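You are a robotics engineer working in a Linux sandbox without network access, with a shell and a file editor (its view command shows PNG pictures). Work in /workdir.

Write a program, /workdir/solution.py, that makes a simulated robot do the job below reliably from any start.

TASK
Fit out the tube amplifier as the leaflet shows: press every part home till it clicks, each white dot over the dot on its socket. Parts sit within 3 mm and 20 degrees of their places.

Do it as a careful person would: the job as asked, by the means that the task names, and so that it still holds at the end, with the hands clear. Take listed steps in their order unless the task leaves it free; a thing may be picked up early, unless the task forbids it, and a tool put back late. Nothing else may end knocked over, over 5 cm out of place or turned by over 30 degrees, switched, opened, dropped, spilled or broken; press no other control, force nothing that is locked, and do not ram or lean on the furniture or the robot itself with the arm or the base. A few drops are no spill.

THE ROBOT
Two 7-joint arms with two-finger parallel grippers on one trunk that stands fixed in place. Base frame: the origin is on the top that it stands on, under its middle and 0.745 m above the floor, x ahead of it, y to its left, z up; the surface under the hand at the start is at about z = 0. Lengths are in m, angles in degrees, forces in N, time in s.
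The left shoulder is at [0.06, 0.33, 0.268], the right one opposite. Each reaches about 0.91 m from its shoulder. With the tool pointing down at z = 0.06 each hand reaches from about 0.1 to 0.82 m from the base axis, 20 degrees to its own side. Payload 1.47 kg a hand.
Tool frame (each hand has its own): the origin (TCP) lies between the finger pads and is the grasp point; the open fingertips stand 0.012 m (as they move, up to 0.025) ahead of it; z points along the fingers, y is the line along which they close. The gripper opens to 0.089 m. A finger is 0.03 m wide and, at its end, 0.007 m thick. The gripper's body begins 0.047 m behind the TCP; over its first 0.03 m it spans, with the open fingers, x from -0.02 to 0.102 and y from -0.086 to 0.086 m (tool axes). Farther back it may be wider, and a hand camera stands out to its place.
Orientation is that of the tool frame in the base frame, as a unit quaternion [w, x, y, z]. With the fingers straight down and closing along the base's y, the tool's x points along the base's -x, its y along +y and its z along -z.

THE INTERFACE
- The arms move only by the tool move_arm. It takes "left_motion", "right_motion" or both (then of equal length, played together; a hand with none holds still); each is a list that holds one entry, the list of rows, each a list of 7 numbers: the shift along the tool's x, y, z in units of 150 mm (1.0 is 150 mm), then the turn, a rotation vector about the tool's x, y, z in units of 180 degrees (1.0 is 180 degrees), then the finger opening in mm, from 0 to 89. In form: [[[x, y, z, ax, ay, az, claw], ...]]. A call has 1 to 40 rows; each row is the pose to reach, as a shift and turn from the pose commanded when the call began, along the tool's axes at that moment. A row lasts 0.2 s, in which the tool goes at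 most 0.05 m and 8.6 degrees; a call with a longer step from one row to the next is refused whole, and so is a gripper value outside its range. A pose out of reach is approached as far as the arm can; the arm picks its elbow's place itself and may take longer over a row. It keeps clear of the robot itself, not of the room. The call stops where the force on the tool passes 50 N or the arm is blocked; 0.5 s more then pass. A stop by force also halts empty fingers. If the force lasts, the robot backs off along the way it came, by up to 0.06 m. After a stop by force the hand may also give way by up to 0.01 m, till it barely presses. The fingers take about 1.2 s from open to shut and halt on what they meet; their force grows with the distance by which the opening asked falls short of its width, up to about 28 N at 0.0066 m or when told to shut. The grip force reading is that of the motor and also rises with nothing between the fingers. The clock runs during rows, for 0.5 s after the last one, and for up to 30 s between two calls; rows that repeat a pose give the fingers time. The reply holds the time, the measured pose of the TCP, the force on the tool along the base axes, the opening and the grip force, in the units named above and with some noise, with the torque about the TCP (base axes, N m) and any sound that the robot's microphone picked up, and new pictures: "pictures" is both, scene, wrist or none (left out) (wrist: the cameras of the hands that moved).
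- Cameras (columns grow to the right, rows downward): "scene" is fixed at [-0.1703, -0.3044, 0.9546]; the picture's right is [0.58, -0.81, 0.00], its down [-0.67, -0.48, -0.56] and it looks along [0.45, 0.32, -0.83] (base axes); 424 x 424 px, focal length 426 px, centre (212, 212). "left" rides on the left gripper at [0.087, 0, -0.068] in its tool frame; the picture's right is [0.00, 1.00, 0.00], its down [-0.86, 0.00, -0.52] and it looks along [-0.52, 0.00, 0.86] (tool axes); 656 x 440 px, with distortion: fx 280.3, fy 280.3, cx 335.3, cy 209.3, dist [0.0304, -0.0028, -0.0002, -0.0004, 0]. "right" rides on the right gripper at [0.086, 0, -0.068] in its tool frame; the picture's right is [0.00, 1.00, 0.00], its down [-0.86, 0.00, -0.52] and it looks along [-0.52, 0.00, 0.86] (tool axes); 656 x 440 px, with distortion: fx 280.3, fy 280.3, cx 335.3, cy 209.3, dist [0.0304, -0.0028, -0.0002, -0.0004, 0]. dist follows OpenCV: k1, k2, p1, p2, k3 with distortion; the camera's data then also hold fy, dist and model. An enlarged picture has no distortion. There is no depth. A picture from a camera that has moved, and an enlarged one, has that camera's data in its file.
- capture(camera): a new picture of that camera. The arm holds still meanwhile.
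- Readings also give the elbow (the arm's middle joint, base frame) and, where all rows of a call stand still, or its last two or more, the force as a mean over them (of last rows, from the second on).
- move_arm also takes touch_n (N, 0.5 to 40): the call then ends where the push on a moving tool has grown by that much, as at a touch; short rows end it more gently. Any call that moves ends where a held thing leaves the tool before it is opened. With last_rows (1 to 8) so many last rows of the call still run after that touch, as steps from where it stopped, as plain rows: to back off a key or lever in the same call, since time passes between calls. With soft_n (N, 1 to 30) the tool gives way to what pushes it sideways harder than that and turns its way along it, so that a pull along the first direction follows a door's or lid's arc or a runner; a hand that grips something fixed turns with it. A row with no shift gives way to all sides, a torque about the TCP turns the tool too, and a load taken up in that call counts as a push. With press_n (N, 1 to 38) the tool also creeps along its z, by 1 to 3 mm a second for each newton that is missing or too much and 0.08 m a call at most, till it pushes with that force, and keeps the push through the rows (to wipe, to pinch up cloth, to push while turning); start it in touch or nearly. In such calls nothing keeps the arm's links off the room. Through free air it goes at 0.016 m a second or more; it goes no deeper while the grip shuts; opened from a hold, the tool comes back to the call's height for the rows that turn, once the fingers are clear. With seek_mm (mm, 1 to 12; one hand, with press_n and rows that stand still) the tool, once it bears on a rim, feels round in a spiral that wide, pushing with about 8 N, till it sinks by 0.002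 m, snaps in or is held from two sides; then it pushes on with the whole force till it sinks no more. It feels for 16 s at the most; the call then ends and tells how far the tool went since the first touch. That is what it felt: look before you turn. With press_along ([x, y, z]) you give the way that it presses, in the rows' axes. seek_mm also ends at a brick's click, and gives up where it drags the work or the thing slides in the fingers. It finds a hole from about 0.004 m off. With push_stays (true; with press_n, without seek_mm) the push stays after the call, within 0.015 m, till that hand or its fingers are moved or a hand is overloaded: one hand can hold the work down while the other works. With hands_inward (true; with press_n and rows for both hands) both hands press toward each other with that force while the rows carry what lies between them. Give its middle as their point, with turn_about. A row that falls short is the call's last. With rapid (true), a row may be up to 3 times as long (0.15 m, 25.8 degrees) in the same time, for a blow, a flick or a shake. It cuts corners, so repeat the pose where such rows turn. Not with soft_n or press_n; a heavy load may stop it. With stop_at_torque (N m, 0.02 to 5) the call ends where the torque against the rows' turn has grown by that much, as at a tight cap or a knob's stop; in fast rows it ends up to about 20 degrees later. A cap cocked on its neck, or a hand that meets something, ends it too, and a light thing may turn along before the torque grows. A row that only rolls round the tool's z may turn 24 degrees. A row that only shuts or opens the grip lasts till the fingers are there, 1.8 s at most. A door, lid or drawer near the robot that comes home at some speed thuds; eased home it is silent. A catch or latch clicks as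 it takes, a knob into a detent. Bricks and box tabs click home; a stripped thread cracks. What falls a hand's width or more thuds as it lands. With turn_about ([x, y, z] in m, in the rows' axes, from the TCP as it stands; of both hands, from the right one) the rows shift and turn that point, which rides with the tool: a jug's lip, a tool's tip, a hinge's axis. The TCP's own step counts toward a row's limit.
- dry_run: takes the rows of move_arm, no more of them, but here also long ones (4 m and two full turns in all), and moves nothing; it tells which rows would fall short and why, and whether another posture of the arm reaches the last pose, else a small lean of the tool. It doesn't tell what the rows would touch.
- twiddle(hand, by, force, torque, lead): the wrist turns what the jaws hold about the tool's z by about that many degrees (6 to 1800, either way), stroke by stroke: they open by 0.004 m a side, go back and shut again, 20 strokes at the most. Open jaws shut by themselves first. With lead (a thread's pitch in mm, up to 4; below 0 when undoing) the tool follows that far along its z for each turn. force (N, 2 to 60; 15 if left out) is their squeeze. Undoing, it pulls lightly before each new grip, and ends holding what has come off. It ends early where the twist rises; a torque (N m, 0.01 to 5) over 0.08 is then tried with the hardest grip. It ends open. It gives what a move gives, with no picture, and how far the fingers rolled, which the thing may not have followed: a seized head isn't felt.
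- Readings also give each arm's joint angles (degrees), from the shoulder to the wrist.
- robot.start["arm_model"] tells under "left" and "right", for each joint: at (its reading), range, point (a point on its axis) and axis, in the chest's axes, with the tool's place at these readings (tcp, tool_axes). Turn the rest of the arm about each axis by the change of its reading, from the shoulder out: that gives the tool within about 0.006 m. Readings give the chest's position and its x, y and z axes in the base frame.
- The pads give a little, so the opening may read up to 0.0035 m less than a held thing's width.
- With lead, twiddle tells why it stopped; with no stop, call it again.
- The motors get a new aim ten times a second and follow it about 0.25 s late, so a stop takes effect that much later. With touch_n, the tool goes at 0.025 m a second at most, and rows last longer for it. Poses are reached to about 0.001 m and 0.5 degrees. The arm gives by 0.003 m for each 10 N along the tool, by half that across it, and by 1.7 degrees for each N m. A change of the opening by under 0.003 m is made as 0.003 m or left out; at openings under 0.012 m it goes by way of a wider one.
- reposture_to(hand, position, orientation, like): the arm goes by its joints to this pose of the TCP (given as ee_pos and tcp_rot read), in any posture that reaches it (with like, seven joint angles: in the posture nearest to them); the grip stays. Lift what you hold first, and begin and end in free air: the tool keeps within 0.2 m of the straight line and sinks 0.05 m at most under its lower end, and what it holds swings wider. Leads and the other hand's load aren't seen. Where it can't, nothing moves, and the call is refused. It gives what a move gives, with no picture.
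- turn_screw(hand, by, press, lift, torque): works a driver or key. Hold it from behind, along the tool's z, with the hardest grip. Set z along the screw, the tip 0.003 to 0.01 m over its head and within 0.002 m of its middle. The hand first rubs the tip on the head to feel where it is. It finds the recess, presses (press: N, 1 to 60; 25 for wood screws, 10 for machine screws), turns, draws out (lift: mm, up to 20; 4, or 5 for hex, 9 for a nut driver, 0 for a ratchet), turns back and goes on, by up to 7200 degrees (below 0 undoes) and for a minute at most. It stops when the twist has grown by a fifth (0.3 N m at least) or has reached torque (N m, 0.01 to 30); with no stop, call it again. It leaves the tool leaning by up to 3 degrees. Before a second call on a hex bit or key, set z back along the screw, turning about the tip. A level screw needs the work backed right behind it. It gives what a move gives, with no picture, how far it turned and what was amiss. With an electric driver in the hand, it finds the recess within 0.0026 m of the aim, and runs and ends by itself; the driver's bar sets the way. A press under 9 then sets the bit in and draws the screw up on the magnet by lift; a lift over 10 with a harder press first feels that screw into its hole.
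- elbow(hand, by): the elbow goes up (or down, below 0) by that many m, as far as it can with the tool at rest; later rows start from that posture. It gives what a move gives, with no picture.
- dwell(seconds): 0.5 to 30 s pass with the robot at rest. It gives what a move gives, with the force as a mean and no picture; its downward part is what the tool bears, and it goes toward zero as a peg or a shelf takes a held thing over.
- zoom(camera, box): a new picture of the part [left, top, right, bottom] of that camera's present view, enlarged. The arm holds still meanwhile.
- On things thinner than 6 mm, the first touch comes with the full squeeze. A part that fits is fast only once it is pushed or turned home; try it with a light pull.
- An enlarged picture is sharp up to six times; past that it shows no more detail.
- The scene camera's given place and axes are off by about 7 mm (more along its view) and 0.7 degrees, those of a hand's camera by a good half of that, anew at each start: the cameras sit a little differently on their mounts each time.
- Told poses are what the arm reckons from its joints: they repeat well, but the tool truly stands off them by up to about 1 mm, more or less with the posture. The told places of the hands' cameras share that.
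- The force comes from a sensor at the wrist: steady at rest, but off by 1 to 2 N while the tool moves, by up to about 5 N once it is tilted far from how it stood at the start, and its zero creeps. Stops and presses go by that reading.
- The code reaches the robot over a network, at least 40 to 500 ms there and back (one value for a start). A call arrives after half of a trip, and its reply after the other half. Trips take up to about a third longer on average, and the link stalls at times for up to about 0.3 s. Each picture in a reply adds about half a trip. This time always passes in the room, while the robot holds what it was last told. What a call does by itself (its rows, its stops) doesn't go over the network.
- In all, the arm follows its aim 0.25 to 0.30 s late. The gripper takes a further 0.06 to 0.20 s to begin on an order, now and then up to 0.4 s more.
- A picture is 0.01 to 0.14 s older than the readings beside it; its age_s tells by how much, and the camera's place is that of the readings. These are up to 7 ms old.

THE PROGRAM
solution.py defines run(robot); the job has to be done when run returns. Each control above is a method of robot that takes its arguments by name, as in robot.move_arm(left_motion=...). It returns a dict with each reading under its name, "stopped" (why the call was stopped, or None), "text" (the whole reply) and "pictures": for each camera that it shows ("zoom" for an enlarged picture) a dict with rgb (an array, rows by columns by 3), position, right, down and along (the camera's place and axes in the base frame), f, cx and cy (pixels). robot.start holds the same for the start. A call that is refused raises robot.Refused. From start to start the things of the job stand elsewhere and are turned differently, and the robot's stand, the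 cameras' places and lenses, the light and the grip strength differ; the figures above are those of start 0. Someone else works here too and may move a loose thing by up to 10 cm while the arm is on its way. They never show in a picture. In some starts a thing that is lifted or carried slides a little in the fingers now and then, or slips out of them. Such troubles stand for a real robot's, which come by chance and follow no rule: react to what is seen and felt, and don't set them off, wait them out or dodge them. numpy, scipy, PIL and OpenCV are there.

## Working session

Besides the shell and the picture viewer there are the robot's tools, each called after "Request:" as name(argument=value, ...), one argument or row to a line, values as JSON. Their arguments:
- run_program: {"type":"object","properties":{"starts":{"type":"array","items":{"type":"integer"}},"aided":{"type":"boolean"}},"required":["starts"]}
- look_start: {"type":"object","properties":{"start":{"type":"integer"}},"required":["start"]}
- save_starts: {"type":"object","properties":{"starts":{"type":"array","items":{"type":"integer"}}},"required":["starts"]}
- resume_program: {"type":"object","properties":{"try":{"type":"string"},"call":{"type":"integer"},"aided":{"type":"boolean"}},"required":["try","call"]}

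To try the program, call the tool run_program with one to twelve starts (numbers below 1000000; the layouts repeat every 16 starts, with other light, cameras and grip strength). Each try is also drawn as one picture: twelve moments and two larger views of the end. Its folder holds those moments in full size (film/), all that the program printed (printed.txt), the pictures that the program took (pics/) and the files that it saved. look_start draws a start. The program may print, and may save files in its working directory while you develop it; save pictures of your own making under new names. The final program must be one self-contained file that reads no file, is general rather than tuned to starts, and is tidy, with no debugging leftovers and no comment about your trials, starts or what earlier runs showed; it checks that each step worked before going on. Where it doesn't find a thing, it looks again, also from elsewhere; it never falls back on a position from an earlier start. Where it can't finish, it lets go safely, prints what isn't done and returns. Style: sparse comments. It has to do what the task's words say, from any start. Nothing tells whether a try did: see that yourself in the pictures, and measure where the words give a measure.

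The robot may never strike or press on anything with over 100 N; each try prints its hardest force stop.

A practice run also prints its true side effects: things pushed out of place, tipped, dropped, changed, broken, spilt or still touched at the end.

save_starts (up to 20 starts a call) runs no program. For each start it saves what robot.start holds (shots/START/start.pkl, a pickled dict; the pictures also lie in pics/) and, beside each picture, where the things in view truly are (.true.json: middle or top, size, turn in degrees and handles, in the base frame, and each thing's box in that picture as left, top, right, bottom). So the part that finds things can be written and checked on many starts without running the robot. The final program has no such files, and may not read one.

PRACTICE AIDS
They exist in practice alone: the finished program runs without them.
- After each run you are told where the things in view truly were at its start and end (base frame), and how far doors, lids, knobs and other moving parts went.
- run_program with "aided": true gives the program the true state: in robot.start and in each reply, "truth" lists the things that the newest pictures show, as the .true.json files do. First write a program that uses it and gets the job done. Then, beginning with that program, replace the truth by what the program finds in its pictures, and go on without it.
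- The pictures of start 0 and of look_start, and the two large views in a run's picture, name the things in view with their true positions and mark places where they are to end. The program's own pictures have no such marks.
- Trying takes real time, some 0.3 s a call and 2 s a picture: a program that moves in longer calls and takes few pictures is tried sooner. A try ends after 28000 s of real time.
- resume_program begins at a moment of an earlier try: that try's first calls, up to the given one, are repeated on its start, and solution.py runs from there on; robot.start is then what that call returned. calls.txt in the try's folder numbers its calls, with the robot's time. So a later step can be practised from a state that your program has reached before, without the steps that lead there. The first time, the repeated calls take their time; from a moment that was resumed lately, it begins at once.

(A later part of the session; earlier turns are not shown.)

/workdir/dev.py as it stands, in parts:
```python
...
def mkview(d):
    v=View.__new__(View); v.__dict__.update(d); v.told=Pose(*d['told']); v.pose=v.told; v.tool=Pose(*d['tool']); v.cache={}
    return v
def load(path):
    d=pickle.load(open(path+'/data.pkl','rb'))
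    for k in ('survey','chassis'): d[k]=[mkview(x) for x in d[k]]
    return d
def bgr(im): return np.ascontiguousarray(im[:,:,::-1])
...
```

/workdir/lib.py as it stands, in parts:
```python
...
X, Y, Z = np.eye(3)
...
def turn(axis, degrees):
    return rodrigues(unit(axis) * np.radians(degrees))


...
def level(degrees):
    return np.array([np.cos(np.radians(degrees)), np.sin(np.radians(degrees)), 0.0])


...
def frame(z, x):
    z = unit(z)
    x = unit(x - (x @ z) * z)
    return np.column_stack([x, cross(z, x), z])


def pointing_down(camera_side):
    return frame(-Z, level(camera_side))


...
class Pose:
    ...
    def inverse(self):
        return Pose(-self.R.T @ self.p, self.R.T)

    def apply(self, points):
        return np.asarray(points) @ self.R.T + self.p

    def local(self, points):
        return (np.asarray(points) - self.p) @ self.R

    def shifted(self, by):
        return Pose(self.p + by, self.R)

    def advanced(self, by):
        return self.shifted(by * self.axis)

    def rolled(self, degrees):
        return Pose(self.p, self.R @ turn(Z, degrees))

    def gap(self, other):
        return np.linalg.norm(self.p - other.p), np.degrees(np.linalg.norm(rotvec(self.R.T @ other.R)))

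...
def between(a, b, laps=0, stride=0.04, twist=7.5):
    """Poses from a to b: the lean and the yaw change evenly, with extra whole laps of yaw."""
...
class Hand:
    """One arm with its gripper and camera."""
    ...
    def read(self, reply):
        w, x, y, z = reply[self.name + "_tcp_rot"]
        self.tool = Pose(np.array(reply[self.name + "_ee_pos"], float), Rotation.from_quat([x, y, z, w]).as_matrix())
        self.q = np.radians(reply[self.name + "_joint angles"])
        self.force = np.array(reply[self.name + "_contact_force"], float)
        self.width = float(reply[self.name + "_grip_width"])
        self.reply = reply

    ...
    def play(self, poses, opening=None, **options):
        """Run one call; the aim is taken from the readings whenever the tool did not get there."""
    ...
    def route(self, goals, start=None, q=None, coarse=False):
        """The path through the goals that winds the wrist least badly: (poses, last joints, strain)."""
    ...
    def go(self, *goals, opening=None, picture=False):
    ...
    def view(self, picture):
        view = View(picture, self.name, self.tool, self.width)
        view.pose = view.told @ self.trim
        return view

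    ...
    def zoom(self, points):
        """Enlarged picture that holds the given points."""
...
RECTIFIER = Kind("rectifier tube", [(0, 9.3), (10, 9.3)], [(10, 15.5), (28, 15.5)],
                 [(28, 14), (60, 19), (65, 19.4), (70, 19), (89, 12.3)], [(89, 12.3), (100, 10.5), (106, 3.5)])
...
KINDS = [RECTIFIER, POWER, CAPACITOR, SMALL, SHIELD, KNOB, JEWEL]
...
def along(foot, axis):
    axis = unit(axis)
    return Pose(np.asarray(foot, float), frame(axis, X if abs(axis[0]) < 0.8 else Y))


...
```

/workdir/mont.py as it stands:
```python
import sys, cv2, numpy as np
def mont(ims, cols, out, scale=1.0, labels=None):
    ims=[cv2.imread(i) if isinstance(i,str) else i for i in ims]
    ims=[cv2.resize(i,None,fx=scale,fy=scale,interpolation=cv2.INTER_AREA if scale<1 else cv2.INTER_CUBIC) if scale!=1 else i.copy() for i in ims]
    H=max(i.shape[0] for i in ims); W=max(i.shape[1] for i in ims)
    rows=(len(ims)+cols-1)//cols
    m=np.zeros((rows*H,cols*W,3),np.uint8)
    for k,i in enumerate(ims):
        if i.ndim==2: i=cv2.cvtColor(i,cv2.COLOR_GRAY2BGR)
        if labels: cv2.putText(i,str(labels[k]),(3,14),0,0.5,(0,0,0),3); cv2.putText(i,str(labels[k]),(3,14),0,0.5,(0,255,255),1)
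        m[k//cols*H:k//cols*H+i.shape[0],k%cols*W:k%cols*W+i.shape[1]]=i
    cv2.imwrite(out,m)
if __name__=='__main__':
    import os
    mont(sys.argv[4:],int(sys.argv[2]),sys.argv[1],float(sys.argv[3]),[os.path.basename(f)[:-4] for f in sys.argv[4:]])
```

View /workdir/tmp/m.png

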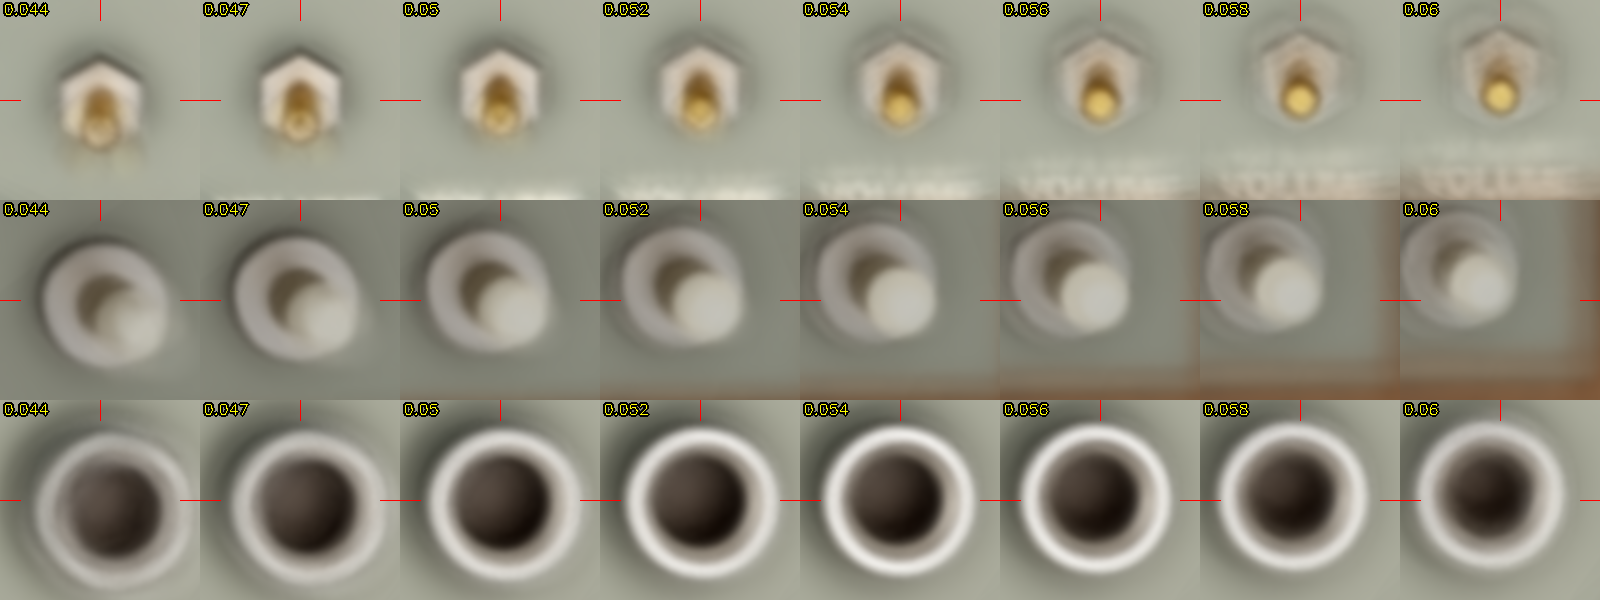

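```bash
cd /workdir
cat > exp/common.py <<'E'
import pickle, time, re
np.set_printoptions(precision=4,suppress=True,linewidth=170)
PICS=[]
def keep(v,tag=''):
    PICS.append(v.__dict__|{'told':(v.told.p,v.told.R),'pose':None,'tool':(v.tool.p,v.tool.R),'tag':tag,'cache':{}})
def say(h,tag):
    r=h.reply
    extra=[l for l in r['text'].split('\n') if not re.match(r'(left|right)_|chest|time_s|truth',l)]
    print(f"{tag}: t={r['time_s']:.0f} p={h.tool.p} F={h.force} w={h.width*1000:.1f} g={r[h.name+'_grip_force']} stop={r['stopped']}",' | '.join(extra)[:300])
def things(h,name):
    for t in h.reply.get('truth',[]):
        if name in t['name']: print('   ',t['name'],t['centre'],t['yaw'],t['tilt'])
def labels(k):
    out=[]
    for l in pickle.load(open(f'/workdir/tmp/lab{k}.pkl','rb')):
        kind=KINDS[l['kind']]; ax=np.sin(np.radians(l['tilt']))*level(l['az'])+np.cos(np.radians(l['tilt']))*Z
        out.append((kind,along(np.array(l['true'])-ax*kind.length/2,ax)))
    return out
E
cat > exp/t1.py <<'E'
def run(robot):
    L,R=Hand(robot,'left'),Hand(robot,'right')
    ch=[t for t in robot.start['truth'] if t['name'].endswith('chassis')][0]
    C=Pose(np.array([*ch['centre'][:2],0]),turn(Z,ch['yaw']))
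    kind,P=[p for p in labels(0) if p[0] is RECTIFIER][0]
    print(P.p,P.axis)
    A,B=L,R
    G=Pose(P.apply([0,0,.024]),frame(-Z,-P.axis))
    G=G.shifted(Z*(0.014+0.0245-G.p[2]))
    A.go(G.shifted(Z*.15),opening=.055); say(A,'above')
    A.run(between(A.aim,G,stride=.02),touch_n=8); say(A,'down')
    A.play([A.aim],0.0); say(A,'shut')
    print(A.reply['text'])
    keep(A.go(G.shifted(Z*.2),picture=True)); say(A,'lift'); things(A,'rect')
    inA=G.inverse()@P
    best=None
    for az in (60,75,90,105,120):
      for tilt in (30,45,60):
        for H in ([.33,0.05,.25],[.40,0.0,.27],[.28,0,.25]):
          zb=np.sin(np.radians(tilt))*level(az)-np.cos(np.radians(tilt))*Z
          za=-np.cos(np.radians(tilt))*level(az)-np.sin(np.radians(tilt))*Z
          TA=Pose(np.array(H),frame(za,zb))
          sa=A.route([TA],coarse=True)[2]
          if not np.isfinite(sa): continue
          Pt=TA@inA
          for sgn in (1,-1):
            TB=Pose(Pt.apply([0,0,.060+.0245]),frame(-Pt.axis,sgn*TA.R[:,1]))
            sb=B.route([TB.advanced(-.08),TB],coarse=True)[2]
            c=sa+sb+abs(az-90)*.002+abs(tilt-45)*.002
            if best is None or c<best[0]: best=c,az,tilt,H,sgn,TA,TB
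    print(best[:5]); TA,TB=best[5:]
    keep(A.go(TA,picture=True)); say(A,'offer'); things(A,'rect')
    keep(B.go(TB.advanced(-.08),opening=.058,picture=True)); say(B,'near'); things(B,'rect')
    B.run(between(B.aim,TB,stride=.02),touch_n=8,picture=True); say(B,'in'); keep(B.view(B.reply['pictures'][B.name]))
    B.play([B.aim],0.0); say(B,'shut'); A.read(B.reply); say(A,'   A')
    A.play([A.aim],0.06); say(A,'open')
    keep(A.go(TA.advanced(-.08),picture=True)); say(A,'back'); things(A,'rect')
    print(B.tool.local([t['centre'] for t in A.reply['truth'] if 'rect' in t['name']]))
    A.go(Pose(np.array([.3,.42,.3]),pointing_down(0)))
    S=C.apply([0,.008,.054])
    inB=TB.inverse()@TA@inA
    foot=inB.p[2]
    T=Pose(S+Z*(foot+.08),pointing_down(30))
    keep(B.go(T,picture=True)); say(B,'over'); things(B,'rect')
    pickle.dump(PICS,open('pics.pkl','wb'))
E
cat > build.py <<'E'
import sys, glob
s=''.join(open(f).read() for f in sorted(glob.glob('/workdir/src/*.py')))
open('/workdir/lib.py','w').write(s)
args=sys.argv[1:]
if args!=['lib']:
    for a in args: s+='\n\n'+open(a).read()
    open('/workdir/solution.py','w').write(s)
E
python3 build.py exp/common.py exp/t1.py
```

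```text
(no output)
```

Request:
run_program(
  starts=[0],
  aided=true,
)

```text
start 0: the program ran to its end; ended at 48 s after 13 calls; force stops 0; side effects: ta rectifier is still touched; picture: runs/010_start0/film.png
truly, at the start (base frame, m): tube amplifier chassis middle [0.297, 0.159, 0.059], turned 177.0 degrees; black power tube middle [0.42, 0.554, 0.06], turned -82.0 degrees; black power tube middle [0.37, 0.578, 0.024], turned 15.0 degrees; black power tube middle [0.42, 0.422, 0.06], turned -60.0 degrees; black power tube middle [0.263, 0.341, 0.026], turned -132.0 degrees; brown rectifier tube middle [0.266, 0.47, 0.029], turned 137.0 degrees; blue capacitor middle [0.276, 0.557, 0.026], turned 54.0 degrees; blue capacitor middle [0.36, 0.291, 0.016], turned -73.0 degrees; small radio tube middle [0.347, -0.285, 0.02], turned -171.0 degrees; tube shield middle [0.331, -0.05, 0.024], turned -7.0 degrees; small radio tube middle [0.367, -0.119, 0.021], turned 121.0 degrees; tube shield middle [0.464, -0.132, 0.024], turned 8.0 degrees; small radio tube middle [0.285, -0.13, 0.021], turned 150.0 degrees; tube shield middle [0.572, -0.269, 0.014], turned 2.0 degrees; amplifier knob middle [0.22, -0.156, 0.019], turned -129.0 degrees; amplifier knob middle [0.271, -0.028, 0.019], turned -24.0 degrees
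truly, at the end (base frame, m): tube amplifier chassis middle [0.297, 0.159, 0.059], turned 177.0 degrees; black power tube middle [0.42, 0.554, 0.06], turned -82.0 degrees; black power tube middle [0.37, 0.578, 0.024], turned 15.0 degrees; black power tube middle [0.42, 0.422, 0.06], turned -60.0 degrees; black power tube middle [0.263, 0.341, 0.026], turned -132.0 degrees; brown rectifier tube middle [0.297, 0.152, 0.187], turned -105.0 degrees; blue capacitor middle [0.276, 0.557, 0.026], turned 54.0 degrees; blue capacitor middle [0.36, 0.291, 0.016], turned -73.0 degrees; small radio tube middle [0.347, -0.285, 0.02], turned -171.0 degrees; tube shield middle [0.331, -0.05, 0.024], turned -7.0 degrees; small radio tube middle [0.367, -0.119, 0.021], turned 121.0 degrees; tube shield middle [0.464, -0.132, 0.024], turned 8.0 degrees; small radio tube middle [0.285, -0.13, 0.021], turned 150.0 degrees; tube shield middle [0.572, -0.269, 0.014], turned 2.0 degrees; amplifier knob middle [0.22, -0.156, 0.019], turned -129.0 degrees; amplifier knob middle [0.271, -0.028, 0.019], turned -24.0 degrees
f: [50.0, -360.0]
time_s: 11.7
left_ee_pos: [0.2449, 0.4497, 0.0387]
left_tcp_rot: [0.0, -0.379, 0.925, -0.003]
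left_contact_force: [0.3, -0.2, -0.2]
left_mean force: [-0.03, -0.26, -0.02]
left_moment: [0.02, 0.01, 0.01]
left_grip_width: 0.0327
left_grip_force: 28.3
left_joint angles: [19.1, -53.6, -73.3, 173.1, -68.4, 55.7, -124.4]
left_elbow: [-0.1381, 0.452, 0.4539]
right_ee_pos: [0.3513, -0.1738, 0.3317]
right_tcp_rot: [0.0, 0.001, 1.0, 0.0]
right_contact_force: [0.0, -0.2, -0.2]
right_mean force: [-0.03, -0.09, 0.01]
right_moment: [0.02, 0.0, 0.0]
right_grip_width: 0.0888
right_grip_force: 0.0
right_joint angles: [61.3, -32.6, -24.4, 126.6, -13.0, 83.8, -138.2]
right_elbow: [0.023, -0.4429, 0.5411]
left joints allow a turn about the tool's z of: [50.0, -360.0]
chest position: [0.0, -0.0, 0.2681]
chest axes: [[1.0, 0.0, 0.0], [0.0, 1.0, 0.0], [0.0, 0.0, 1.0]]
lift: t=14 p=[0.2459 0.4495 0.2389] F=[ 0.  -0.3 -0.9] w=32.7 g=27.9 stop=None left joints allow a turn about the tool's z of: [90.0, -360.0]
    brown rectifier tube [0.267, 0.47, 0.229] 137.0 87
(0.038, 90, 45, [0.33, 0.05, 0.25], -1)
offer: t=24 p=[0.3304 0.05   0.2501] F=[-0.5 -0.7 -0.7] w=32.7 g=27.9 stop=None left joints allow a turn about the tool's z of: [260.0, -100.0]
    brown rectifier tube [0.33, 0.022, 0.264] 36.0 42
near: t=27 p=[ 0.3298 -0.0513  0.3464] F=[-0.7 -1.8  1.6] w=57.9 g=0.0 stop=None right joints allow a turn about the tool's z of: [350.0, -90.0]
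    brown rectifier tube [0.33, 0.022, 0.263] 36.0 42
in: t=31 p=[0.3303 0.0016 0.2869] F=[-1.1 -1.3  1.5] w=57.9 g=0.0 stop=None right joints allow a turn about the tool's z of: [350.0, -80.0]
shut: t=34 p=[0.33   0.0014 0.2866] F=[-0.2 -3.2  1.6] w=37.5 g=27.9 stop=None right joints allow a turn about the tool's z of: [350.0, -80.0]
   A: t=34 p=[0.3301 0.0507 0.2502] F=[-1.1  1.4 -0.7] w=32.7 g=27.8 stop=None right joints allow a turn about the tool's z of: [350.0, -80.0]
open: t=35 p=[0.3301 0.0496 0.2503] F=[-0.4 -0.6 -0.3] w=59.7 g=0.1 stop=None left joints allow a turn about the tool's z of: [260.0, -100.0]
back: t=37 p=[0.3302 0.1071 0.3065] F=[-0.2 -0.6  0. ] w=59.7 g=0.1 stop=None left joints allow a turn about the tool's z of: [350.0, -100.0]
    brown rectifier tube [0.329, 0.023, 0.263] 37.0 43
[[0.0011 0.0004 0.032 ]]
over: t=48 p=[0.2963 0.1512 0.2178] F=[ 0.4 -0.3  0. ] w=37.5 g=28.2 stop=None right joints allow a turn about the tool's z of: [150.0, -210.0]
    brown rectifier tube [0.297, 0.152, 0.187] -105.0 1
```

```bash
cd /workdir && head -40 runs/010_start0/printed.txt | cut -c1-220; cat runs/010_start0/calls.txt | cut -c1-150; ls runs/010_start0/pics runs/010_start0/film; python3 mont.py tmp/m.png 3 0.8 runs/010_start0/pics/*.png
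```

```text
[0.2282 0.4329 0.0262] [0.7123 0.6999 0.0523]
above: t=3 p=[0.2451 0.4501 0.1882] F=[ 0.  -0.3 -0.2] w=54.9 g=0.0 stop=None left joints allow a turn about the tool's z of: [80.0, -360.0]
down: t=10 p=[0.245  0.4498 0.0387] F=[-0.1 -0.1 -0.3] w=54.9 g=0.0 stop=None left joints allow a turn about the tool's z of: [50.0, -360.0]
shut: t=12 p=[0.2449 0.4497 0.0387] F=[ 0.3 -0.2 -0.2] w=32.7 g=28.3 stop=None left joints allow a turn about the tool's z of: [50.0, -360.0]
time_s: 11.7
left_ee_pos: [0.2449, 0.4497, 0.0387]
left_tcp_rot: [0.0, -0.379, 0.925, -0.003]
left_contact_force: [0.3, -0.2, -0.2]
left_mean force: [-0.03, -0.26, -0.02]
left_moment: [0.02, 0.01, 0.01]
left_grip_width: 0.0327
left_grip_force: 28.3
left_joint angles: [19.1, -53.6, -73.3, 173.1, -68.4, 55.7, -124.4]
left_elbow: [-0.1381, 0.452, 0.4539]
right_ee_pos: [0.3513, -0.1738, 0.3317]
right_tcp_rot: [0.0, 0.001, 1.0, 0.0]
right_contact_force: [0.0, -0.2, -0.2]
right_mean force: [-0.03, -0.09, 0.01]
right_moment: [0.02, 0.0, 0.0]
right_grip_width: 0.0888
right_grip_force: 0.0
right_joint angles: [61.3, -32.6, -24.4, 126.6, -13.0, 83.8, -138.2]
right_elbow: [0.023, -0.4429, 0.5411]
left joints allow a turn about the tool's z of: [50.0, -360.0]
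chest position: [0.0, -0.0, 0.2681]
chest axes: [[1.0, 0.0, 0.0], [0.0, 1.0, 0.0], [0.0, 0.0, 1.0]]
lift: t=14 p=[0.2459 0.4495 0.2389] F=[ 0.  -0.3 -0.9] w=32.7 g=27.9 stop=None left joints allow a turn about the tool's z of: [90.0, -360.0]
    brown rectifier tube [0.267, 0.47, 0.229] 137.0 87
(0.038, 90, 45, [0.33, 0.05, 0.25], -1)
offer: t=24 p=[0.3304 0.05   0.2501] F=[-0.5 -0.7 -0.7] w=32.7 g=27.9 stop=None left joints allow a turn about the tool's z of: [260.0, -100.0]
    brown rectifier tube [0.33, 0.022, 0.264] 36.0 42
near: t=27 p=[ 0.3298 -0.0513  0.3464] F=[-0.7 -1.8  1.6] w=57.9 g=0.0 stop=None right joints allow a turn about the tool's z of: [350.0, -90.0]
    brown rectifier tube [0.33, 0.022, 0.263] 36.0 42
in: t=31 p=[0.3303 0.0016 0.2869] F=[-1.1 -1.3  1.5] w=57.9 g=0.0 stop=None right joints allow a turn about the tool's z of: [350.0, -80.0]
shut: t=34 p=[0.33   0.0014 0.2866] F=[-0.2 -3.2  1.6] w=37.5 g=27.9 stop=None right joints allow a turn about the tool's z of: [350.0, -80.0]
   A: t=34 p=[0.3301 0.0507 0.2502] F=[-1.1  1.4 -0.7] w=32.7 g=27.8 stop=None right joints allow a turn about the tool's z of: [350.0, -80.0]
open: t=35 p=[0.3301 0.0496 0.2503] F=[-0.4 -0.6 -0.3] w=59.7 g=0.1 stop=None left joints allow a turn about the tool's z of: [260.0, -100.0]
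back: t=37 p=[0.3302 0.1071 0.3065] F=[-0.2 -0.6  0. ] w=59.7 g=0.1 stop=None left joints allow a turn about the tool's z of: [350.0, -100.0]
    brown rectifier tube [0.329, 0.023, 0.263] 37.0 43
[[0.0011 0.0004 0.032 ]]
1 2.7 s move_arm
2 9.8 s move_arm
3 11.7 s move_arm
4 13.8 s move_arm
5 21.2 s move_arm
6 24.5 s move_arm
7 27.0 s move_arm
8 31.4 s move_arm
9 33.5 s move_arm
10 35.1 s move_arm
11 36.8 s move_arm
12 41.6 s move_arm
13 47.9 s move_arm
runs/010_start0/film:
00_0s.png
01_10s.png
02_10s.png
03_21s.png
04_27s.png
05_27s.png
06_33s.png
07_33s.png
08_42s.png
09_48s.png
10_48s.png
11_48s.png

runs/010_start0/pics:
000_left.json
000_left.png
000_right.json
000_right.png
000_scene.json
000_scene.png
005_left.json
005_left.png
008_left.json
008_left.png
009_right.json
009_right.png
011_right.json
011_right.png
015_left.json
015_left.png
018_right.json
018_right.png
```

View /workdir/tmp/m.png

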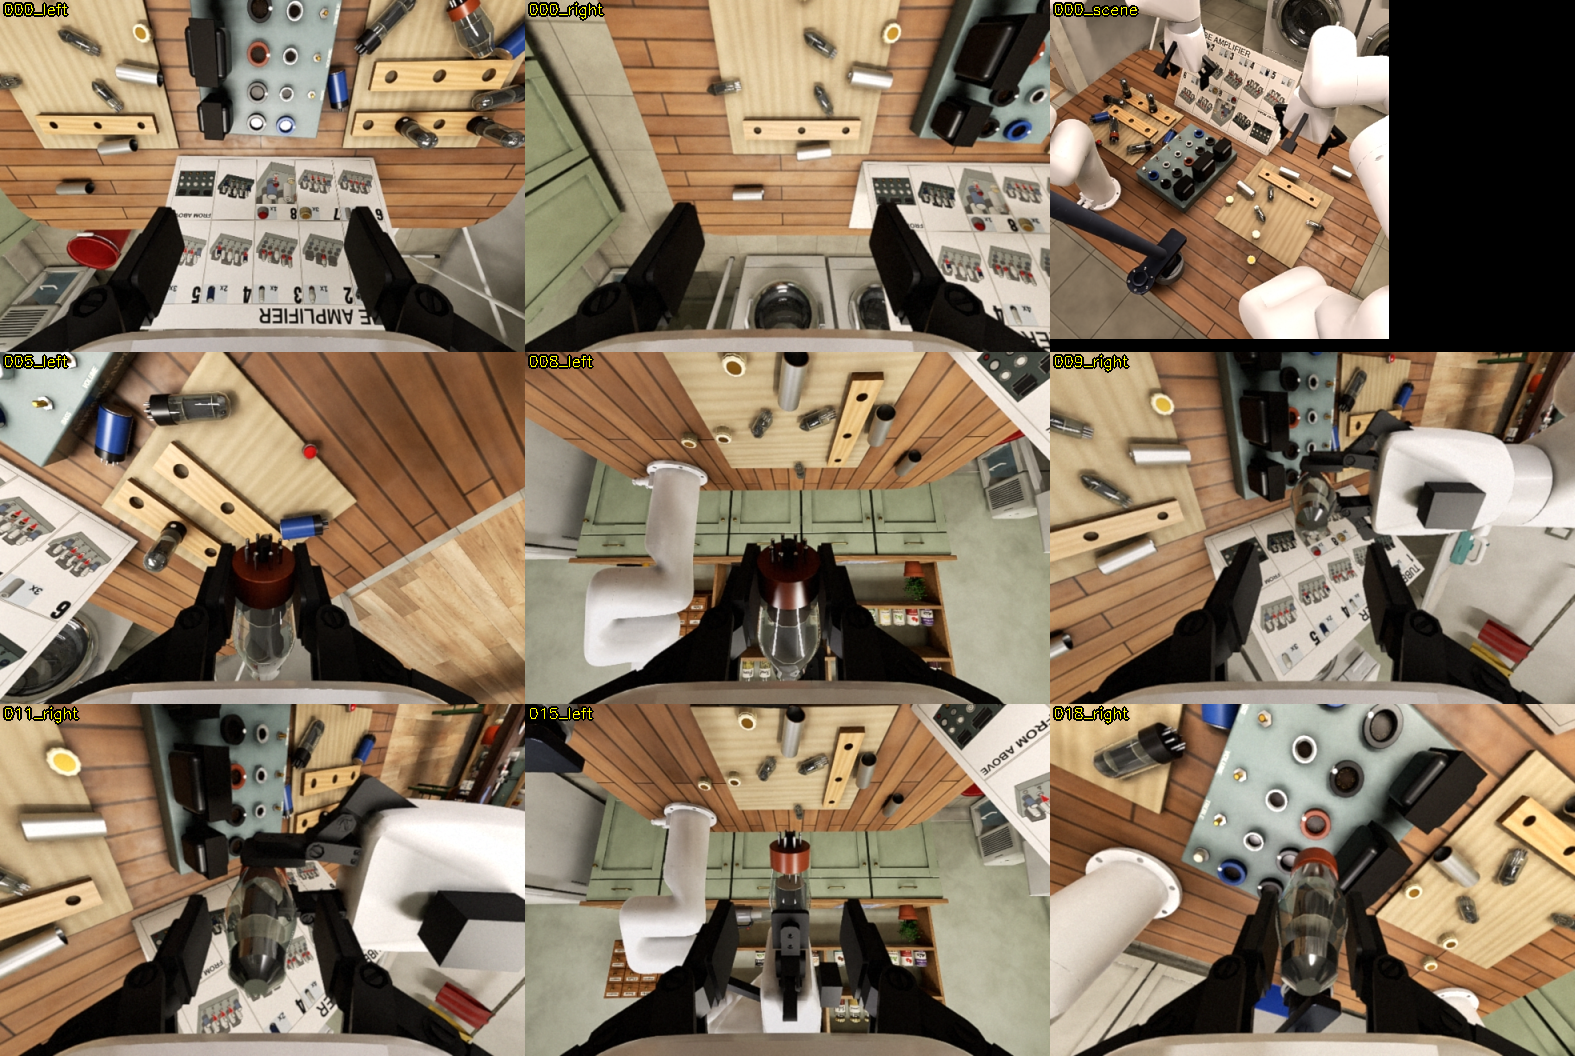

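```bash
cd /workdir
sed -i "s/if not re.match(r'(left|right)_|chest|time_s|truth',l)/if not re.match(r'(left|right)[_ ]|chest|time_s|truth',l)/" exp/common.py
cat > exp/t2.py <<'E'
def run(robot):
    print(robot.start.keys(), robot.start['pictures'].keys())
    s=pickle.load(open('/workdir/shots/0/start.pkl','rb'))
    class Fake: start=s
    L,R=Hand(Fake,'left'),Hand(Fake,'right')
    for h in (L,R): h.robot=robot; h.read(robot.start); h.aim=h.tool
    A,B=L,R; B.asked=0; A.asked=.06
    T0=B.aim
    for r in (0,90,180,270):
        if r: B.play([B.aim.rolled(22.5*i) for i in (1,2,3,4,4)]); say(B,'roll'); 
        keep(A.zoom(T0.apply([[x,y,z] for x in(-.03,.03) for y in (-.03,.03) for z in (.03,.1)])))
        things(B,'rect')
    pickle.dump(PICS,open('pics.pkl','wb'))
E
python3 build.py exp/common.py exp/t2.py
```

```text
(no output)
```

Request:
resume_program(
  try="010_start0",
  call=11,
  aided=true,
)

```text
start 0: the program ran to its end; ended at 45 s after 7 calls; force stops 0; side effects: ta rectifier is still touched; picture: runs/011_start0/film.png
truly, at the start (base frame, m): tube amplifier chassis middle [0.297, 0.159, 0.059], turned 177.0 degrees; black power tube middle [0.42, 0.554, 0.06], turned -82.0 degrees; black power tube middle [0.37, 0.578, 0.024], turned 15.0 degrees; black power tube middle [0.42, 0.422, 0.06], turned -60.0 degrees; black power tube middle [0.263, 0.341, 0.026], turned -132.0 degrees; brown rectifier tube middle [0.266, 0.47, 0.029], turned 137.0 degrees; blue capacitor middle [0.276, 0.557, 0.026], turned 54.0 degrees; blue capacitor middle [0.36, 0.291, 0.016], turned -73.0 degrees; small radio tube middle [0.347, -0.285, 0.02], turned -171.0 degrees; tube shield middle [0.331, -0.05, 0.024], turned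 -7.0 degrees; small radio tube middle [0.367, -0.119, 0.021], turned 121.0 degrees; tube shield middle [0.464, -0.132, 0.024], turned 8.0 degrees; small radio tube middle [0.285, -0.13, 0.021], turned 150.0 degrees; tube shield middle [0.572, -0.269, 0.014], turned 2.0 degrees; amplifier knob middle [0.22, -0.156, 0.019], turned -129.0 degrees; amplifier knob middle [0.271, -0.028, 0.019], turned -24.0 degrees
truly, at the end (base frame, m): tube amplifier chassis middle [0.297, 0.159, 0.059], turned 177.0 degrees; black power tube middle [0.42, 0.554, 0.06], turned -82.0 degrees; black power tube middle [0.37, 0.578, 0.024], turned 15.0 degrees; black power tube middle [0.42, 0.422, 0.06], turned -60.0 degrees; black power tube middle [0.263, 0.341, 0.026], turned -132.0 degrees; brown rectifier tube middle [0.33, 0.023, 0.263], turned 144.0 degrees; blue capacitor middle [0.276, 0.557, 0.026], turned 54.0 degrees; blue capacitor middle [0.36, 0.291, 0.016], turned -73.0 degrees; small radio tube middle [0.347, -0.285, 0.02], turned -171.0 degrees; tube shield middle [0.331, -0.05, 0.024], turned -7.0 degrees; small radio tube middle [0.367, -0.119, 0.021], turned 121.0 degrees; tube shield middle [0.464, -0.132, 0.024], turned 8.0 degrees; small radio tube middle [0.285, -0.13, 0.021], turned 150.0 degrees; tube shield middle [0.572, -0.269, 0.014], turned 2.0 degrees; amplifier knob middle [0.22, -0.156, 0.019], turned -129.0 degrees; amplifier knob middle [0.271, -0.028, 0.019], turned -24.0 degrees
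dict_keys(['stopped', 'text', 'time_s', 'left_ee_pos', 'left_tcp_rot', 'left_contact_force', 'left_moment', 'left_grip_width', 'left_grip_force', 'left_joint angles', 'left_elbow', 'right_ee_pos', 'right_tcp_rot', 'right_contact_force', 'right_moment', 'right_grip_width', 'right_grip_force', 'right_joint angles', 'right_elbow', "left joints allow a turn about the tool's z of", 'chest position', 'chest axes', 'truth', 'pictures', 'arm_model']) dict_keys(['left'])
    brown rectifier tube [0.329, 0.023, 0.263] 37.0 43
roll: t=39 p=[0.3292 0.0019 0.2864] F=[-0.6 -1.5  1.3] w=37.5 g=27.6 stop=None 
    brown rectifier tube [0.33, 0.024, 0.264] -37.0 42
roll: t=42 p=[0.3295 0.0017 0.2863] F=[-1.  -1.7  1.6] w=37.5 g=27.5 stop=None 
    brown rectifier tube [0.33, 0.023, 0.263] -143.0 41
roll: t=44 p=[0.3294 0.0018 0.2867] F=[-0.8 -1.5  1.7] w=37.5 g=27.6 stop=None 
    brown rectifier tube [0.33, 0.023, 0.263] 144.0 42
```

```bash
cd /workdir && python3 -c "
from dev import *
P=[mkview(x) for x in pickle.load(open('runs/011_start0/pics.pkl','rb'))]
mont([bgr(v.rgb) for v in P],4,'tmp/m.png',0.6)
"
```

```text
(no output)
```

View /workdir/tmp/m.png

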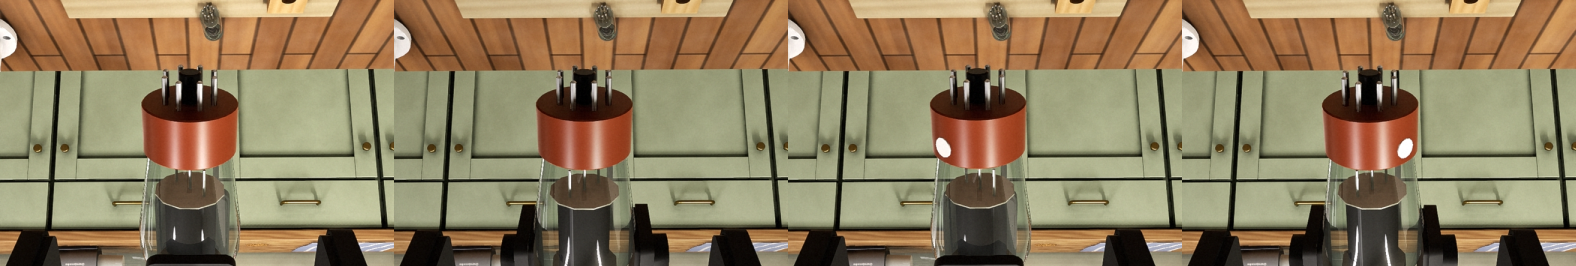

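```bash
cd /workdir && cat >> exp/common.py <<'E'
def resumed(robot,start,asked):
    s=pickle.load(open(f'/workdir/shots/{start}/start.pkl','rb'))
    class Fake: start=s
    L,R=Hand(Fake,'left'),Hand(Fake,'right')
    for h,a in zip((L,R),asked): h.robot=robot; h.read(robot.start); h.aim=h.tool; h.asked=a
    ch=[t for t in s['truth'] if t['name'].endswith('chassis')][0] if 'truth' in s else [t for t in pickle.load(open('/workdir/tmp/truth.pkl','rb'))[start%16] if t['name'].endswith('chassis')][0]
    return L,R,Pose(np.array([*ch['centre'][:2],0]),turn(Z,ch['yaw']))
E
cat > exp/t3.py <<'E'
def run(robot):
    A,B,C=resumed(robot,0,(.06,0))
    S=C.apply([0,.008,.054]); foot=.0845
    T=Pose(S+Z*foot,pointing_down(-48))
    B.go(T.shifted(Z*.08),T.shifted(Z*.006)); say(B,'near'); things(B,'rect')
    B.run(between(B.aim,T.shifted(-Z*.016),stride=.002),touch_n=3); say(B,'touch'); things(B,'rect')
    for n in (10,20,38):
        B.play([B.aim]*10,press_n=n); say(B,f'press{n}'); things(B,'rect')
    B.play([B.aim],.05); say(B,'open')
    keep(B.go(T.shifted(Z*.08),picture=True)); say(B,'up'); things(B,'rect'); things(B,'chassis')
E
python3 build.py exp/common.py exp/t3.py
```

```text
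(no output)
```

Request:
resume_program(
  try="010_start0",
  call=13,
  aided=true,
)

```text
start 0: the program crashed; ended at 67 s after 7 calls; force stops 0; side effects: none; picture: runs/012_start0/film.png
truly, at the start (base frame, m): tube amplifier chassis middle [0.297, 0.159, 0.059], turned 177.0 degrees; black power tube middle [0.42, 0.554, 0.06], turned -82.0 degrees; black power tube middle [0.37, 0.578, 0.024], turned 15.0 degrees; black power tube middle [0.42, 0.422, 0.06], turned -60.0 degrees; black power tube middle [0.263, 0.341, 0.026], turned -132.0 degrees; brown rectifier tube middle [0.266, 0.47, 0.029], turned 137.0 degrees; blue capacitor middle [0.276, 0.557, 0.026], turned 54.0 degrees; blue capacitor middle [0.36, 0.291, 0.016], turned -73.0 degrees; small radio tube middle [0.347, -0.285, 0.02], turned -171.0 degrees; tube shield middle [0.331, -0.05, 0.024], turned -7.0 degrees; small radio tube middle [0.367, -0.119, 0.021], turned 121.0 degrees; tube shield middle [0.464, -0.132, 0.024], turned 8.0 degrees; small radio tube middle [0.285, -0.13, 0.021], turned 150.0 degrees; tube shield middle [0.572, -0.269, 0.014], turned 2.0 degrees; amplifier knob middle [0.22, -0.156, 0.019], turned -129.0 degrees; amplifier knob middle [0.271, -0.028, 0.019], turned -24.0 degrees
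truly, at the end (base frame, m): tube amplifier chassis middle [0.297, 0.159, 0.059], turned 177.0 degrees; black power tube middle [0.42, 0.554, 0.06], turned -82.0 degrees; black power tube middle [0.37, 0.578, 0.024], turned 15.0 degrees; black power tube middle [0.42, 0.422, 0.06], turned -60.0 degrees; black power tube middle [0.263, 0.341, 0.026], turned -132.0 degrees; brown rectifier tube middle [0.297, 0.152, 0.099], turned 177.0 degrees; blue capacitor middle [0.276, 0.557, 0.026], turned 54.0 degrees; blue capacitor middle [0.36, 0.291, 0.016], turned -73.0 degrees; small radio tube middle [0.347, -0.285, 0.02], turned -171.0 degrees; tube shield middle [0.331, -0.05, 0.024], turned -7.0 degrees; small radio tube middle [0.367, -0.119, 0.021], turned 121.0 degrees; tube shield middle [0.464, -0.132, 0.024], turned 8.0 degrees; small radio tube middle [0.285, -0.13, 0.021], turned 150.0 degrees; tube shield middle [0.572, -0.269, 0.014], turned 2.0 degrees; amplifier knob middle [0.22, -0.156, 0.019], turned -129.0 degrees; amplifier knob middle [0.271, -0.028, 0.019], turned -24.0 degrees
near: t=52 p=[0.2961 0.1508 0.1445] F=[ 0.1  0.1 -0.2] w=37.5 g=27.6 stop=None 
    brown rectifier tube [0.296, 0.151, 0.113] 177.0 1
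touch: t=55 p=[0.2968 0.1516 0.1318] F=[ 0.4 -0.1  0.2] w=37.5 g=27.5 stop=stopped in row 9 (right hand): the force on the tool changed by as much as was asked; the commanded pose now lies on the row's line, as far along as the tool got stopped in row 9 (right hand): the force on the tool changed by as much as was asked; the commanded pose now lies on the row's line, as far along as the tool got
    brown rectifier tube [0.297, 0.151, 0.1] 177.0 1
press10: t=58 p=[0.297  0.1522 0.1314] F=[-1.5 -2.1  9.9] w=37.5 g=27.8 stop=None 
    brown rectifier tube [0.297, 0.152, 0.1] 177.0 1
press20: t=60 p=[0.2964 0.1518 0.1304] F=[-5.8 -9.  19.7] w=37.5 g=27.6 stop=None heard: snap
    brown rectifier tube [0.297, 0.152, 0.099] 177.0 0
press38: t=63 p=[0.2955 0.1528 0.12  ] F=[-10.4 -15.2  34.2] w=37.2 g=27.7 stop=None 
    brown rectifier tube [0.297, 0.152, 0.099] 177.0 0
open: t=65 p=[0.2954 0.1526 0.12  ] F=[ 0.1 -0.2 -0.1] w=50.4 g=0.1 stop=None 
Traceback (most recent call last):
  File "solution.py", line 462, in run
    keep(B.go(T.shifted(Z*.08),picture=True)); say(B,'up'); things(B,'rect'); things(B,'chassis')
         ~~~~^^^^^^^^^^^^^^^^^^^^^^^^^^^^^^^
  File "solution.py", line 298, in go
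    raise Setback(f"the {self.name} hand stopped short: {reply['stopped']}")
<run_path>.Setback: the right hand stopped short: None
```

```bash
cd /workdir && cat runs/012_start0/calls.txt | tail -9; cat > exp/t4.py <<'E'
def run(robot):
    A,B,C=resumed(robot,0,(.06,.05))
    print(robot.start['text'])
    S=C.apply([0,.008,.054]); foot=.0845
    T=Pose(S+Z*foot,pointing_down(-48))
    poses,_,st=B.route([T.shifted(Z*.08)]); print(len(poses),st,B.tool.gap(T))
    B.run(poses); say(B,'up'); print(B.tool.gap(poses[-1]))
E
python3 build.py exp/common.py exp/t4.py
```

```text
12 41.6 s move_arm
13 47.9 s move_arm
14 51.9 s move_arm
15 54.7 s move_arm
16 57.5 s move_arm
17 60.4 s move_arm
18 63.3 s move_arm
19 65.0 s move_arm
20 66.7 s move_arm
```

Request:
resume_program(
  try="012_start0",
  call=19,
)

```text
start 0: the program ran to its end; ended at 67 s after 1 calls; force stops 0; side effects: none; picture: runs/013_start0/film.png
truly, at the start (base frame, m): tube amplifier chassis middle [0.297, 0.159, 0.059], turned 177.0 degrees; black power tube middle [0.42, 0.554, 0.06], turned -82.0 degrees; black power tube middle [0.37, 0.578, 0.024], turned 15.0 degrees; black power tube middle [0.42, 0.422, 0.06], turned -60.0 degrees; black power tube middle [0.263, 0.341, 0.026], turned -132.0 degrees; brown rectifier tube middle [0.266, 0.47, 0.029], turned 137.0 degrees; blue capacitor middle [0.276, 0.557, 0.026], turned 54.0 degrees; blue capacitor middle [0.36, 0.291, 0.016], turned -73.0 degrees; small radio tube middle [0.347, -0.285, 0.02], turned -171.0 degrees; tube shield middle [0.331, -0.05, 0.024], turned -7.0 degrees; small radio tube middle [0.367, -0.119, 0.021], turned 121.0 degrees; tube shield middle [0.464, -0.132, 0.024], turned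 8.0 degrees; small radio tube middle [0.285, -0.13, 0.021], turned 150.0 degrees; tube shield middle [0.572, -0.269, 0.014], turned 2.0 degrees; amplifier knob middle [0.22, -0.156, 0.019], turned -129.0 degrees; amplifier knob middle [0.271, -0.028, 0.019], turned -24.0 degrees
truly, at the end (base frame, m): tube amplifier chassis middle [0.297, 0.159, 0.059], turned 177.0 degrees; black power tube middle [0.42, 0.554, 0.06], turned -82.0 degrees; black power tube middle [0.37, 0.578, 0.024], turned 15.0 degrees; black power tube middle [0.42, 0.422, 0.06], turned -60.0 degrees; black power tube middle [0.263, 0.341, 0.026], turned -132.0 degrees; brown rectifier tube middle [0.297, 0.152, 0.099], turned 177.0 degrees; blue capacitor middle [0.276, 0.557, 0.026], turned 54.0 degrees; blue capacitor middle [0.36, 0.291, 0.016], turned -73.0 degrees; small radio tube middle [0.347, -0.285, 0.02], turned -171.0 degrees; tube shield middle [0.331, -0.05, 0.024], turned -7.0 degrees; small radio tube middle [0.367, -0.119, 0.021], turned 121.0 degrees; tube shield middle [0.464, -0.132, 0.024], turned 8.0 degrees; small radio tube middle [0.285, -0.13, 0.021], turned 150.0 degrees; tube shield middle [0.572, -0.269, 0.014], turned 2.0 degrees; amplifier knob middle [0.22, -0.156, 0.019], turned -129.0 degrees; amplifier knob middle [0.271, -0.028, 0.019], turned -24.0 degrees
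time_s: 65.0
left_ee_pos: [0.2998, 0.4204, 0.3001]
left_tcp_rot: [-0.001, 1.0, 0.0, -0.002]
left_contact_force: [0.2, -0.5, 0.0]
left_mean force: [0.24, -0.58, 0.02]
left_moment: [0.08, 0.02, 0.0]
left_grip_width: 0.0597
left_grip_force: 0.1
left_joint angles: [-2.6, -46.0, -12.2, 141.7, -8.9, 83.9, -10.1]
left_elbow: [-0.1152, 0.333, 0.5079]
right_ee_pos: [0.2953, 0.1527, 0.1199]
right_tcp_rot: [-0.003, 0.914, -0.406, -0.001]
right_contact_force: [0.1, -0.2, -0.1]
right_mean force: [0.01, -0.36, 0.12]
right_moment: [0.04, 0.02, 0.01]
right_grip_width: 0.0504
right_grip_force: 0.0
right_joint angles: [74.9, 19.9, -11.9, 110.4, 5.3, 49.9, 108.2]
right_elbow: [0.109, -0.1901, 0.526]
right joints allow a turn about the tool's z of: [70.0, -320.0]
chest position: [0.0, -0.0, 0.2681]
chest axes: [[1.0, 0.0, 0.0], [0.0, 1.0, 0.0], [0.0, 0.0, 1.0]]
3 0.004 (np.float64(0.01872043281783119), np.float64(0.37542201600960706))
up: t=67 p=[0.2978 0.1495 0.1997] F=[ 0.2 -0.1 -0.3] w=50.4 g=0.1 stop=None 
(np.float64(0.01889995267076656), np.float64(0.34365340309500203))
```

```bash
cd /workdir && sed -i "s/stop={r\['stopped'\]}\",/stop={(r['stopped'] or '')[:22]}\",/; s/|time_s|truth',l)/|time_s|truth|stopped',l)/" exp/common.py && cat > exp/t5.py <<'E'
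def run(robot):
    A,B,C=resumed(robot,0,(.06,0))
    def raw(dz,n=1,**k):
        r=robot.move_arm(right_motion=[[[0,0,dz/.15*(i+1)/n,0,0,0,0] for i in range(n)]+[[0,0,dz/.15,0,0,0,0]]],**k); B.read(r); say(B,f'dz {dz} {k}')
    def still(n,**k):
        r=robot.move_arm(right_motion=[[[0,0,0,0,0,0,0]]*n],**k); B.read(r); say(B,f'still {k}')
    say(B,'start')
    raw(-.02); raw(.03,15,touch_n=3); still(3); still(10,press_n=8); B.read(robot.dwell(seconds=1)); say(B,'dwell'); still(3); raw(-.02)
    raw(.03,15,touch_n=3); still(10,press_n=8); still(10,press_n=8); still(10,press_n=8); raw(-.03)
    raw(.045,25,touch_n=25); still(3); B.read(robot.dwell(seconds=1)); say(B,'dwell')
    r=robot.move_arm(right_motion=[[[0,0,0,0,0,0,50]]]); B.read(r); say(B,'open')
    r=robot.move_arm(right_motion=[[[0,0,-.2,0,0,0,50]]*2]); B.read(r); say(B,'up 30')
E
python3 build.py exp/common.py exp/t5.py
```

```text
(no output)
```

Request:
resume_program(
  try="012_start0",
  call=14,
)

```text
start 0: the program ran to its end; ended at 90 s after 17 calls; force stops 0; side effects: none; picture: runs/014_start0/film.png
truly, at the start (base frame, m): tube amplifier chassis middle [0.297, 0.159, 0.059], turned 177.0 degrees; black power tube middle [0.42, 0.554, 0.06], turned -82.0 degrees; black power tube middle [0.37, 0.578, 0.024], turned 15.0 degrees; black power tube middle [0.42, 0.422, 0.06], turned -60.0 degrees; black power tube middle [0.263, 0.341, 0.026], turned -132.0 degrees; brown rectifier tube middle [0.266, 0.47, 0.029], turned 137.0 degrees; blue capacitor middle [0.276, 0.557, 0.026], turned 54.0 degrees; blue capacitor middle [0.36, 0.291, 0.016], turned -73.0 degrees; small radio tube middle [0.347, -0.285, 0.02], turned -171.0 degrees; tube shield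 middle [0.331, -0.05, 0.024], turned -7.0 degrees; small radio tube middle [0.367, -0.119, 0.021], turned 121.0 degrees; tube shield middle [0.464, -0.132, 0.024], turned 8.0 degrees; small radio tube middle [0.285, -0.13, 0.021], turned 150.0 degrees; tube shield middle [0.572, -0.269, 0.014], turned 2.0 degrees; amplifier knob middle [0.22, -0.156, 0.019], turned -129.0 degrees; amplifier knob middle [0.271, -0.028, 0.019], turned -24.0 degrees
truly, at the end (base frame, m): tube amplifier chassis middle [0.297, 0.159, 0.059], turned 177.0 degrees; black power tube middle [0.42, 0.554, 0.06], turned -82.0 degrees; black power tube middle [0.37, 0.578, 0.024], turned 15.0 degrees; black power tube middle [0.42, 0.422, 0.06], turned -60.0 degrees; black power tube middle [0.263, 0.341, 0.026], turned -132.0 degrees; brown rectifier tube middle [0.297, 0.152, 0.099], turned 177.0 degrees; blue capacitor middle [0.276, 0.557, 0.026], turned 54.0 degrees; blue capacitor middle [0.36, 0.291, 0.016], turned -73.0 degrees; small radio tube middle [0.347, -0.285, 0.02], turned -171.0 degrees; tube shield middle [0.331, -0.05, 0.024], turned -7.0 degrees; small radio tube middle [0.367, -0.119, 0.021], turned 121.0 degrees; tube shield middle [0.464, -0.132, 0.024], turned 8.0 degrees; small radio tube middle [0.285, -0.13, 0.021], turned 150.0 degrees; tube shield middle [0.572, -0.269, 0.014], turned 2.0 degrees; amplifier knob middle [0.22, -0.156, 0.019], turned -129.0 degrees; amplifier knob middle [0.271, -0.028, 0.019], turned -24.0 degrees
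start: t=52 p=[0.2958 0.1509 0.1443] F=[ 0.1  0.1 -0.2] w=37.5 g=28.2 stop= 
dz -0.02 {}: t=53 p=[0.2967 0.1511 0.1647] F=[0.  0.1 0. ] w=37.5 g=27.7 stop= 
dz 0.03 {'touch_n': 3}: t=57 p=[0.2969 0.1511 0.1352] F=[ 0.3  0.7 -0.2] w=37.5 g=28.0 stop= 
still {}: t=59 p=[0.2969 0.1511 0.1352] F=[0.1 0.4 0. ] w=37.5 g=27.7 stop= 
still {'press_n': 8}: t=62 p=[0.297  0.1519 0.1314] F=[-1.2 -1.   7.5] w=37.5 g=28.0 stop= 
dwell: t=64 p=[0.297  0.1519 0.1314] F=[-1.5 -0.8  7.6] w=37.5 g=27.9 stop= 
still {}: t=65 p=[0.297  0.1519 0.1314] F=[-1.4 -0.7  7.8] w=37.5 g=28.0 stop= 
dz -0.02 {}: t=66 p=[0.2967 0.1504 0.146 ] F=[0.  0.4 0.1] w=37.5 g=27.8 stop= 
dz 0.03 {'touch_n': 3}: t=69 p=[0.2972 0.1518 0.1317] F=[ 0.2 -0.2  0.7] w=37.5 g=27.8 stop=stopped in row 10 (rig 
still {'press_n': 8}: t=72 p=[0.2971 0.152  0.1314] F=[-1.  -1.2  7.9] w=37.5 g=28.1 stop= 
still {'press_n': 8}: t=75 p=[0.2971 0.152  0.1314] F=[-0.8 -1.3  8.1] w=37.5 g=27.8 stop= 
still {'press_n': 8}: t=78 p=[0.2971 0.152  0.1314] F=[-0.8 -1.   7.9] w=37.5 g=27.6 stop= 
dz -0.03 {}: t=79 p=[0.297  0.151  0.1559] F=[ 0.1  0.2 -0.4] w=37.5 g=27.8 stop= 
dz 0.045 {'touch_n': 25}: t=84 p=[0.296  0.1518 0.1302] F=[-0.1 -1.1  0.5] w=37.5 g=27.9 stop=stopped in row 23 (rig heard: snap
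still {}: t=86 p=[0.296  0.1517 0.1302] F=[-0.9  2.5 -0.3] w=37.5 g=28.0 stop= 
dwell: t=88 p=[0.296  0.1517 0.1302] F=[-1.1  2.3 -0.2] w=37.5 g=27.8 stop= 
open: t=89 p=[0.297  0.151  0.1303] F=[ 0.3  0.5 -0.2] w=49.5 g=0.2 stop= 
up 30: t=90 p=[0.2965 0.1508 0.1603] F=[0.  0.4 0.1] w=49.5 g=0.1 stop=
```

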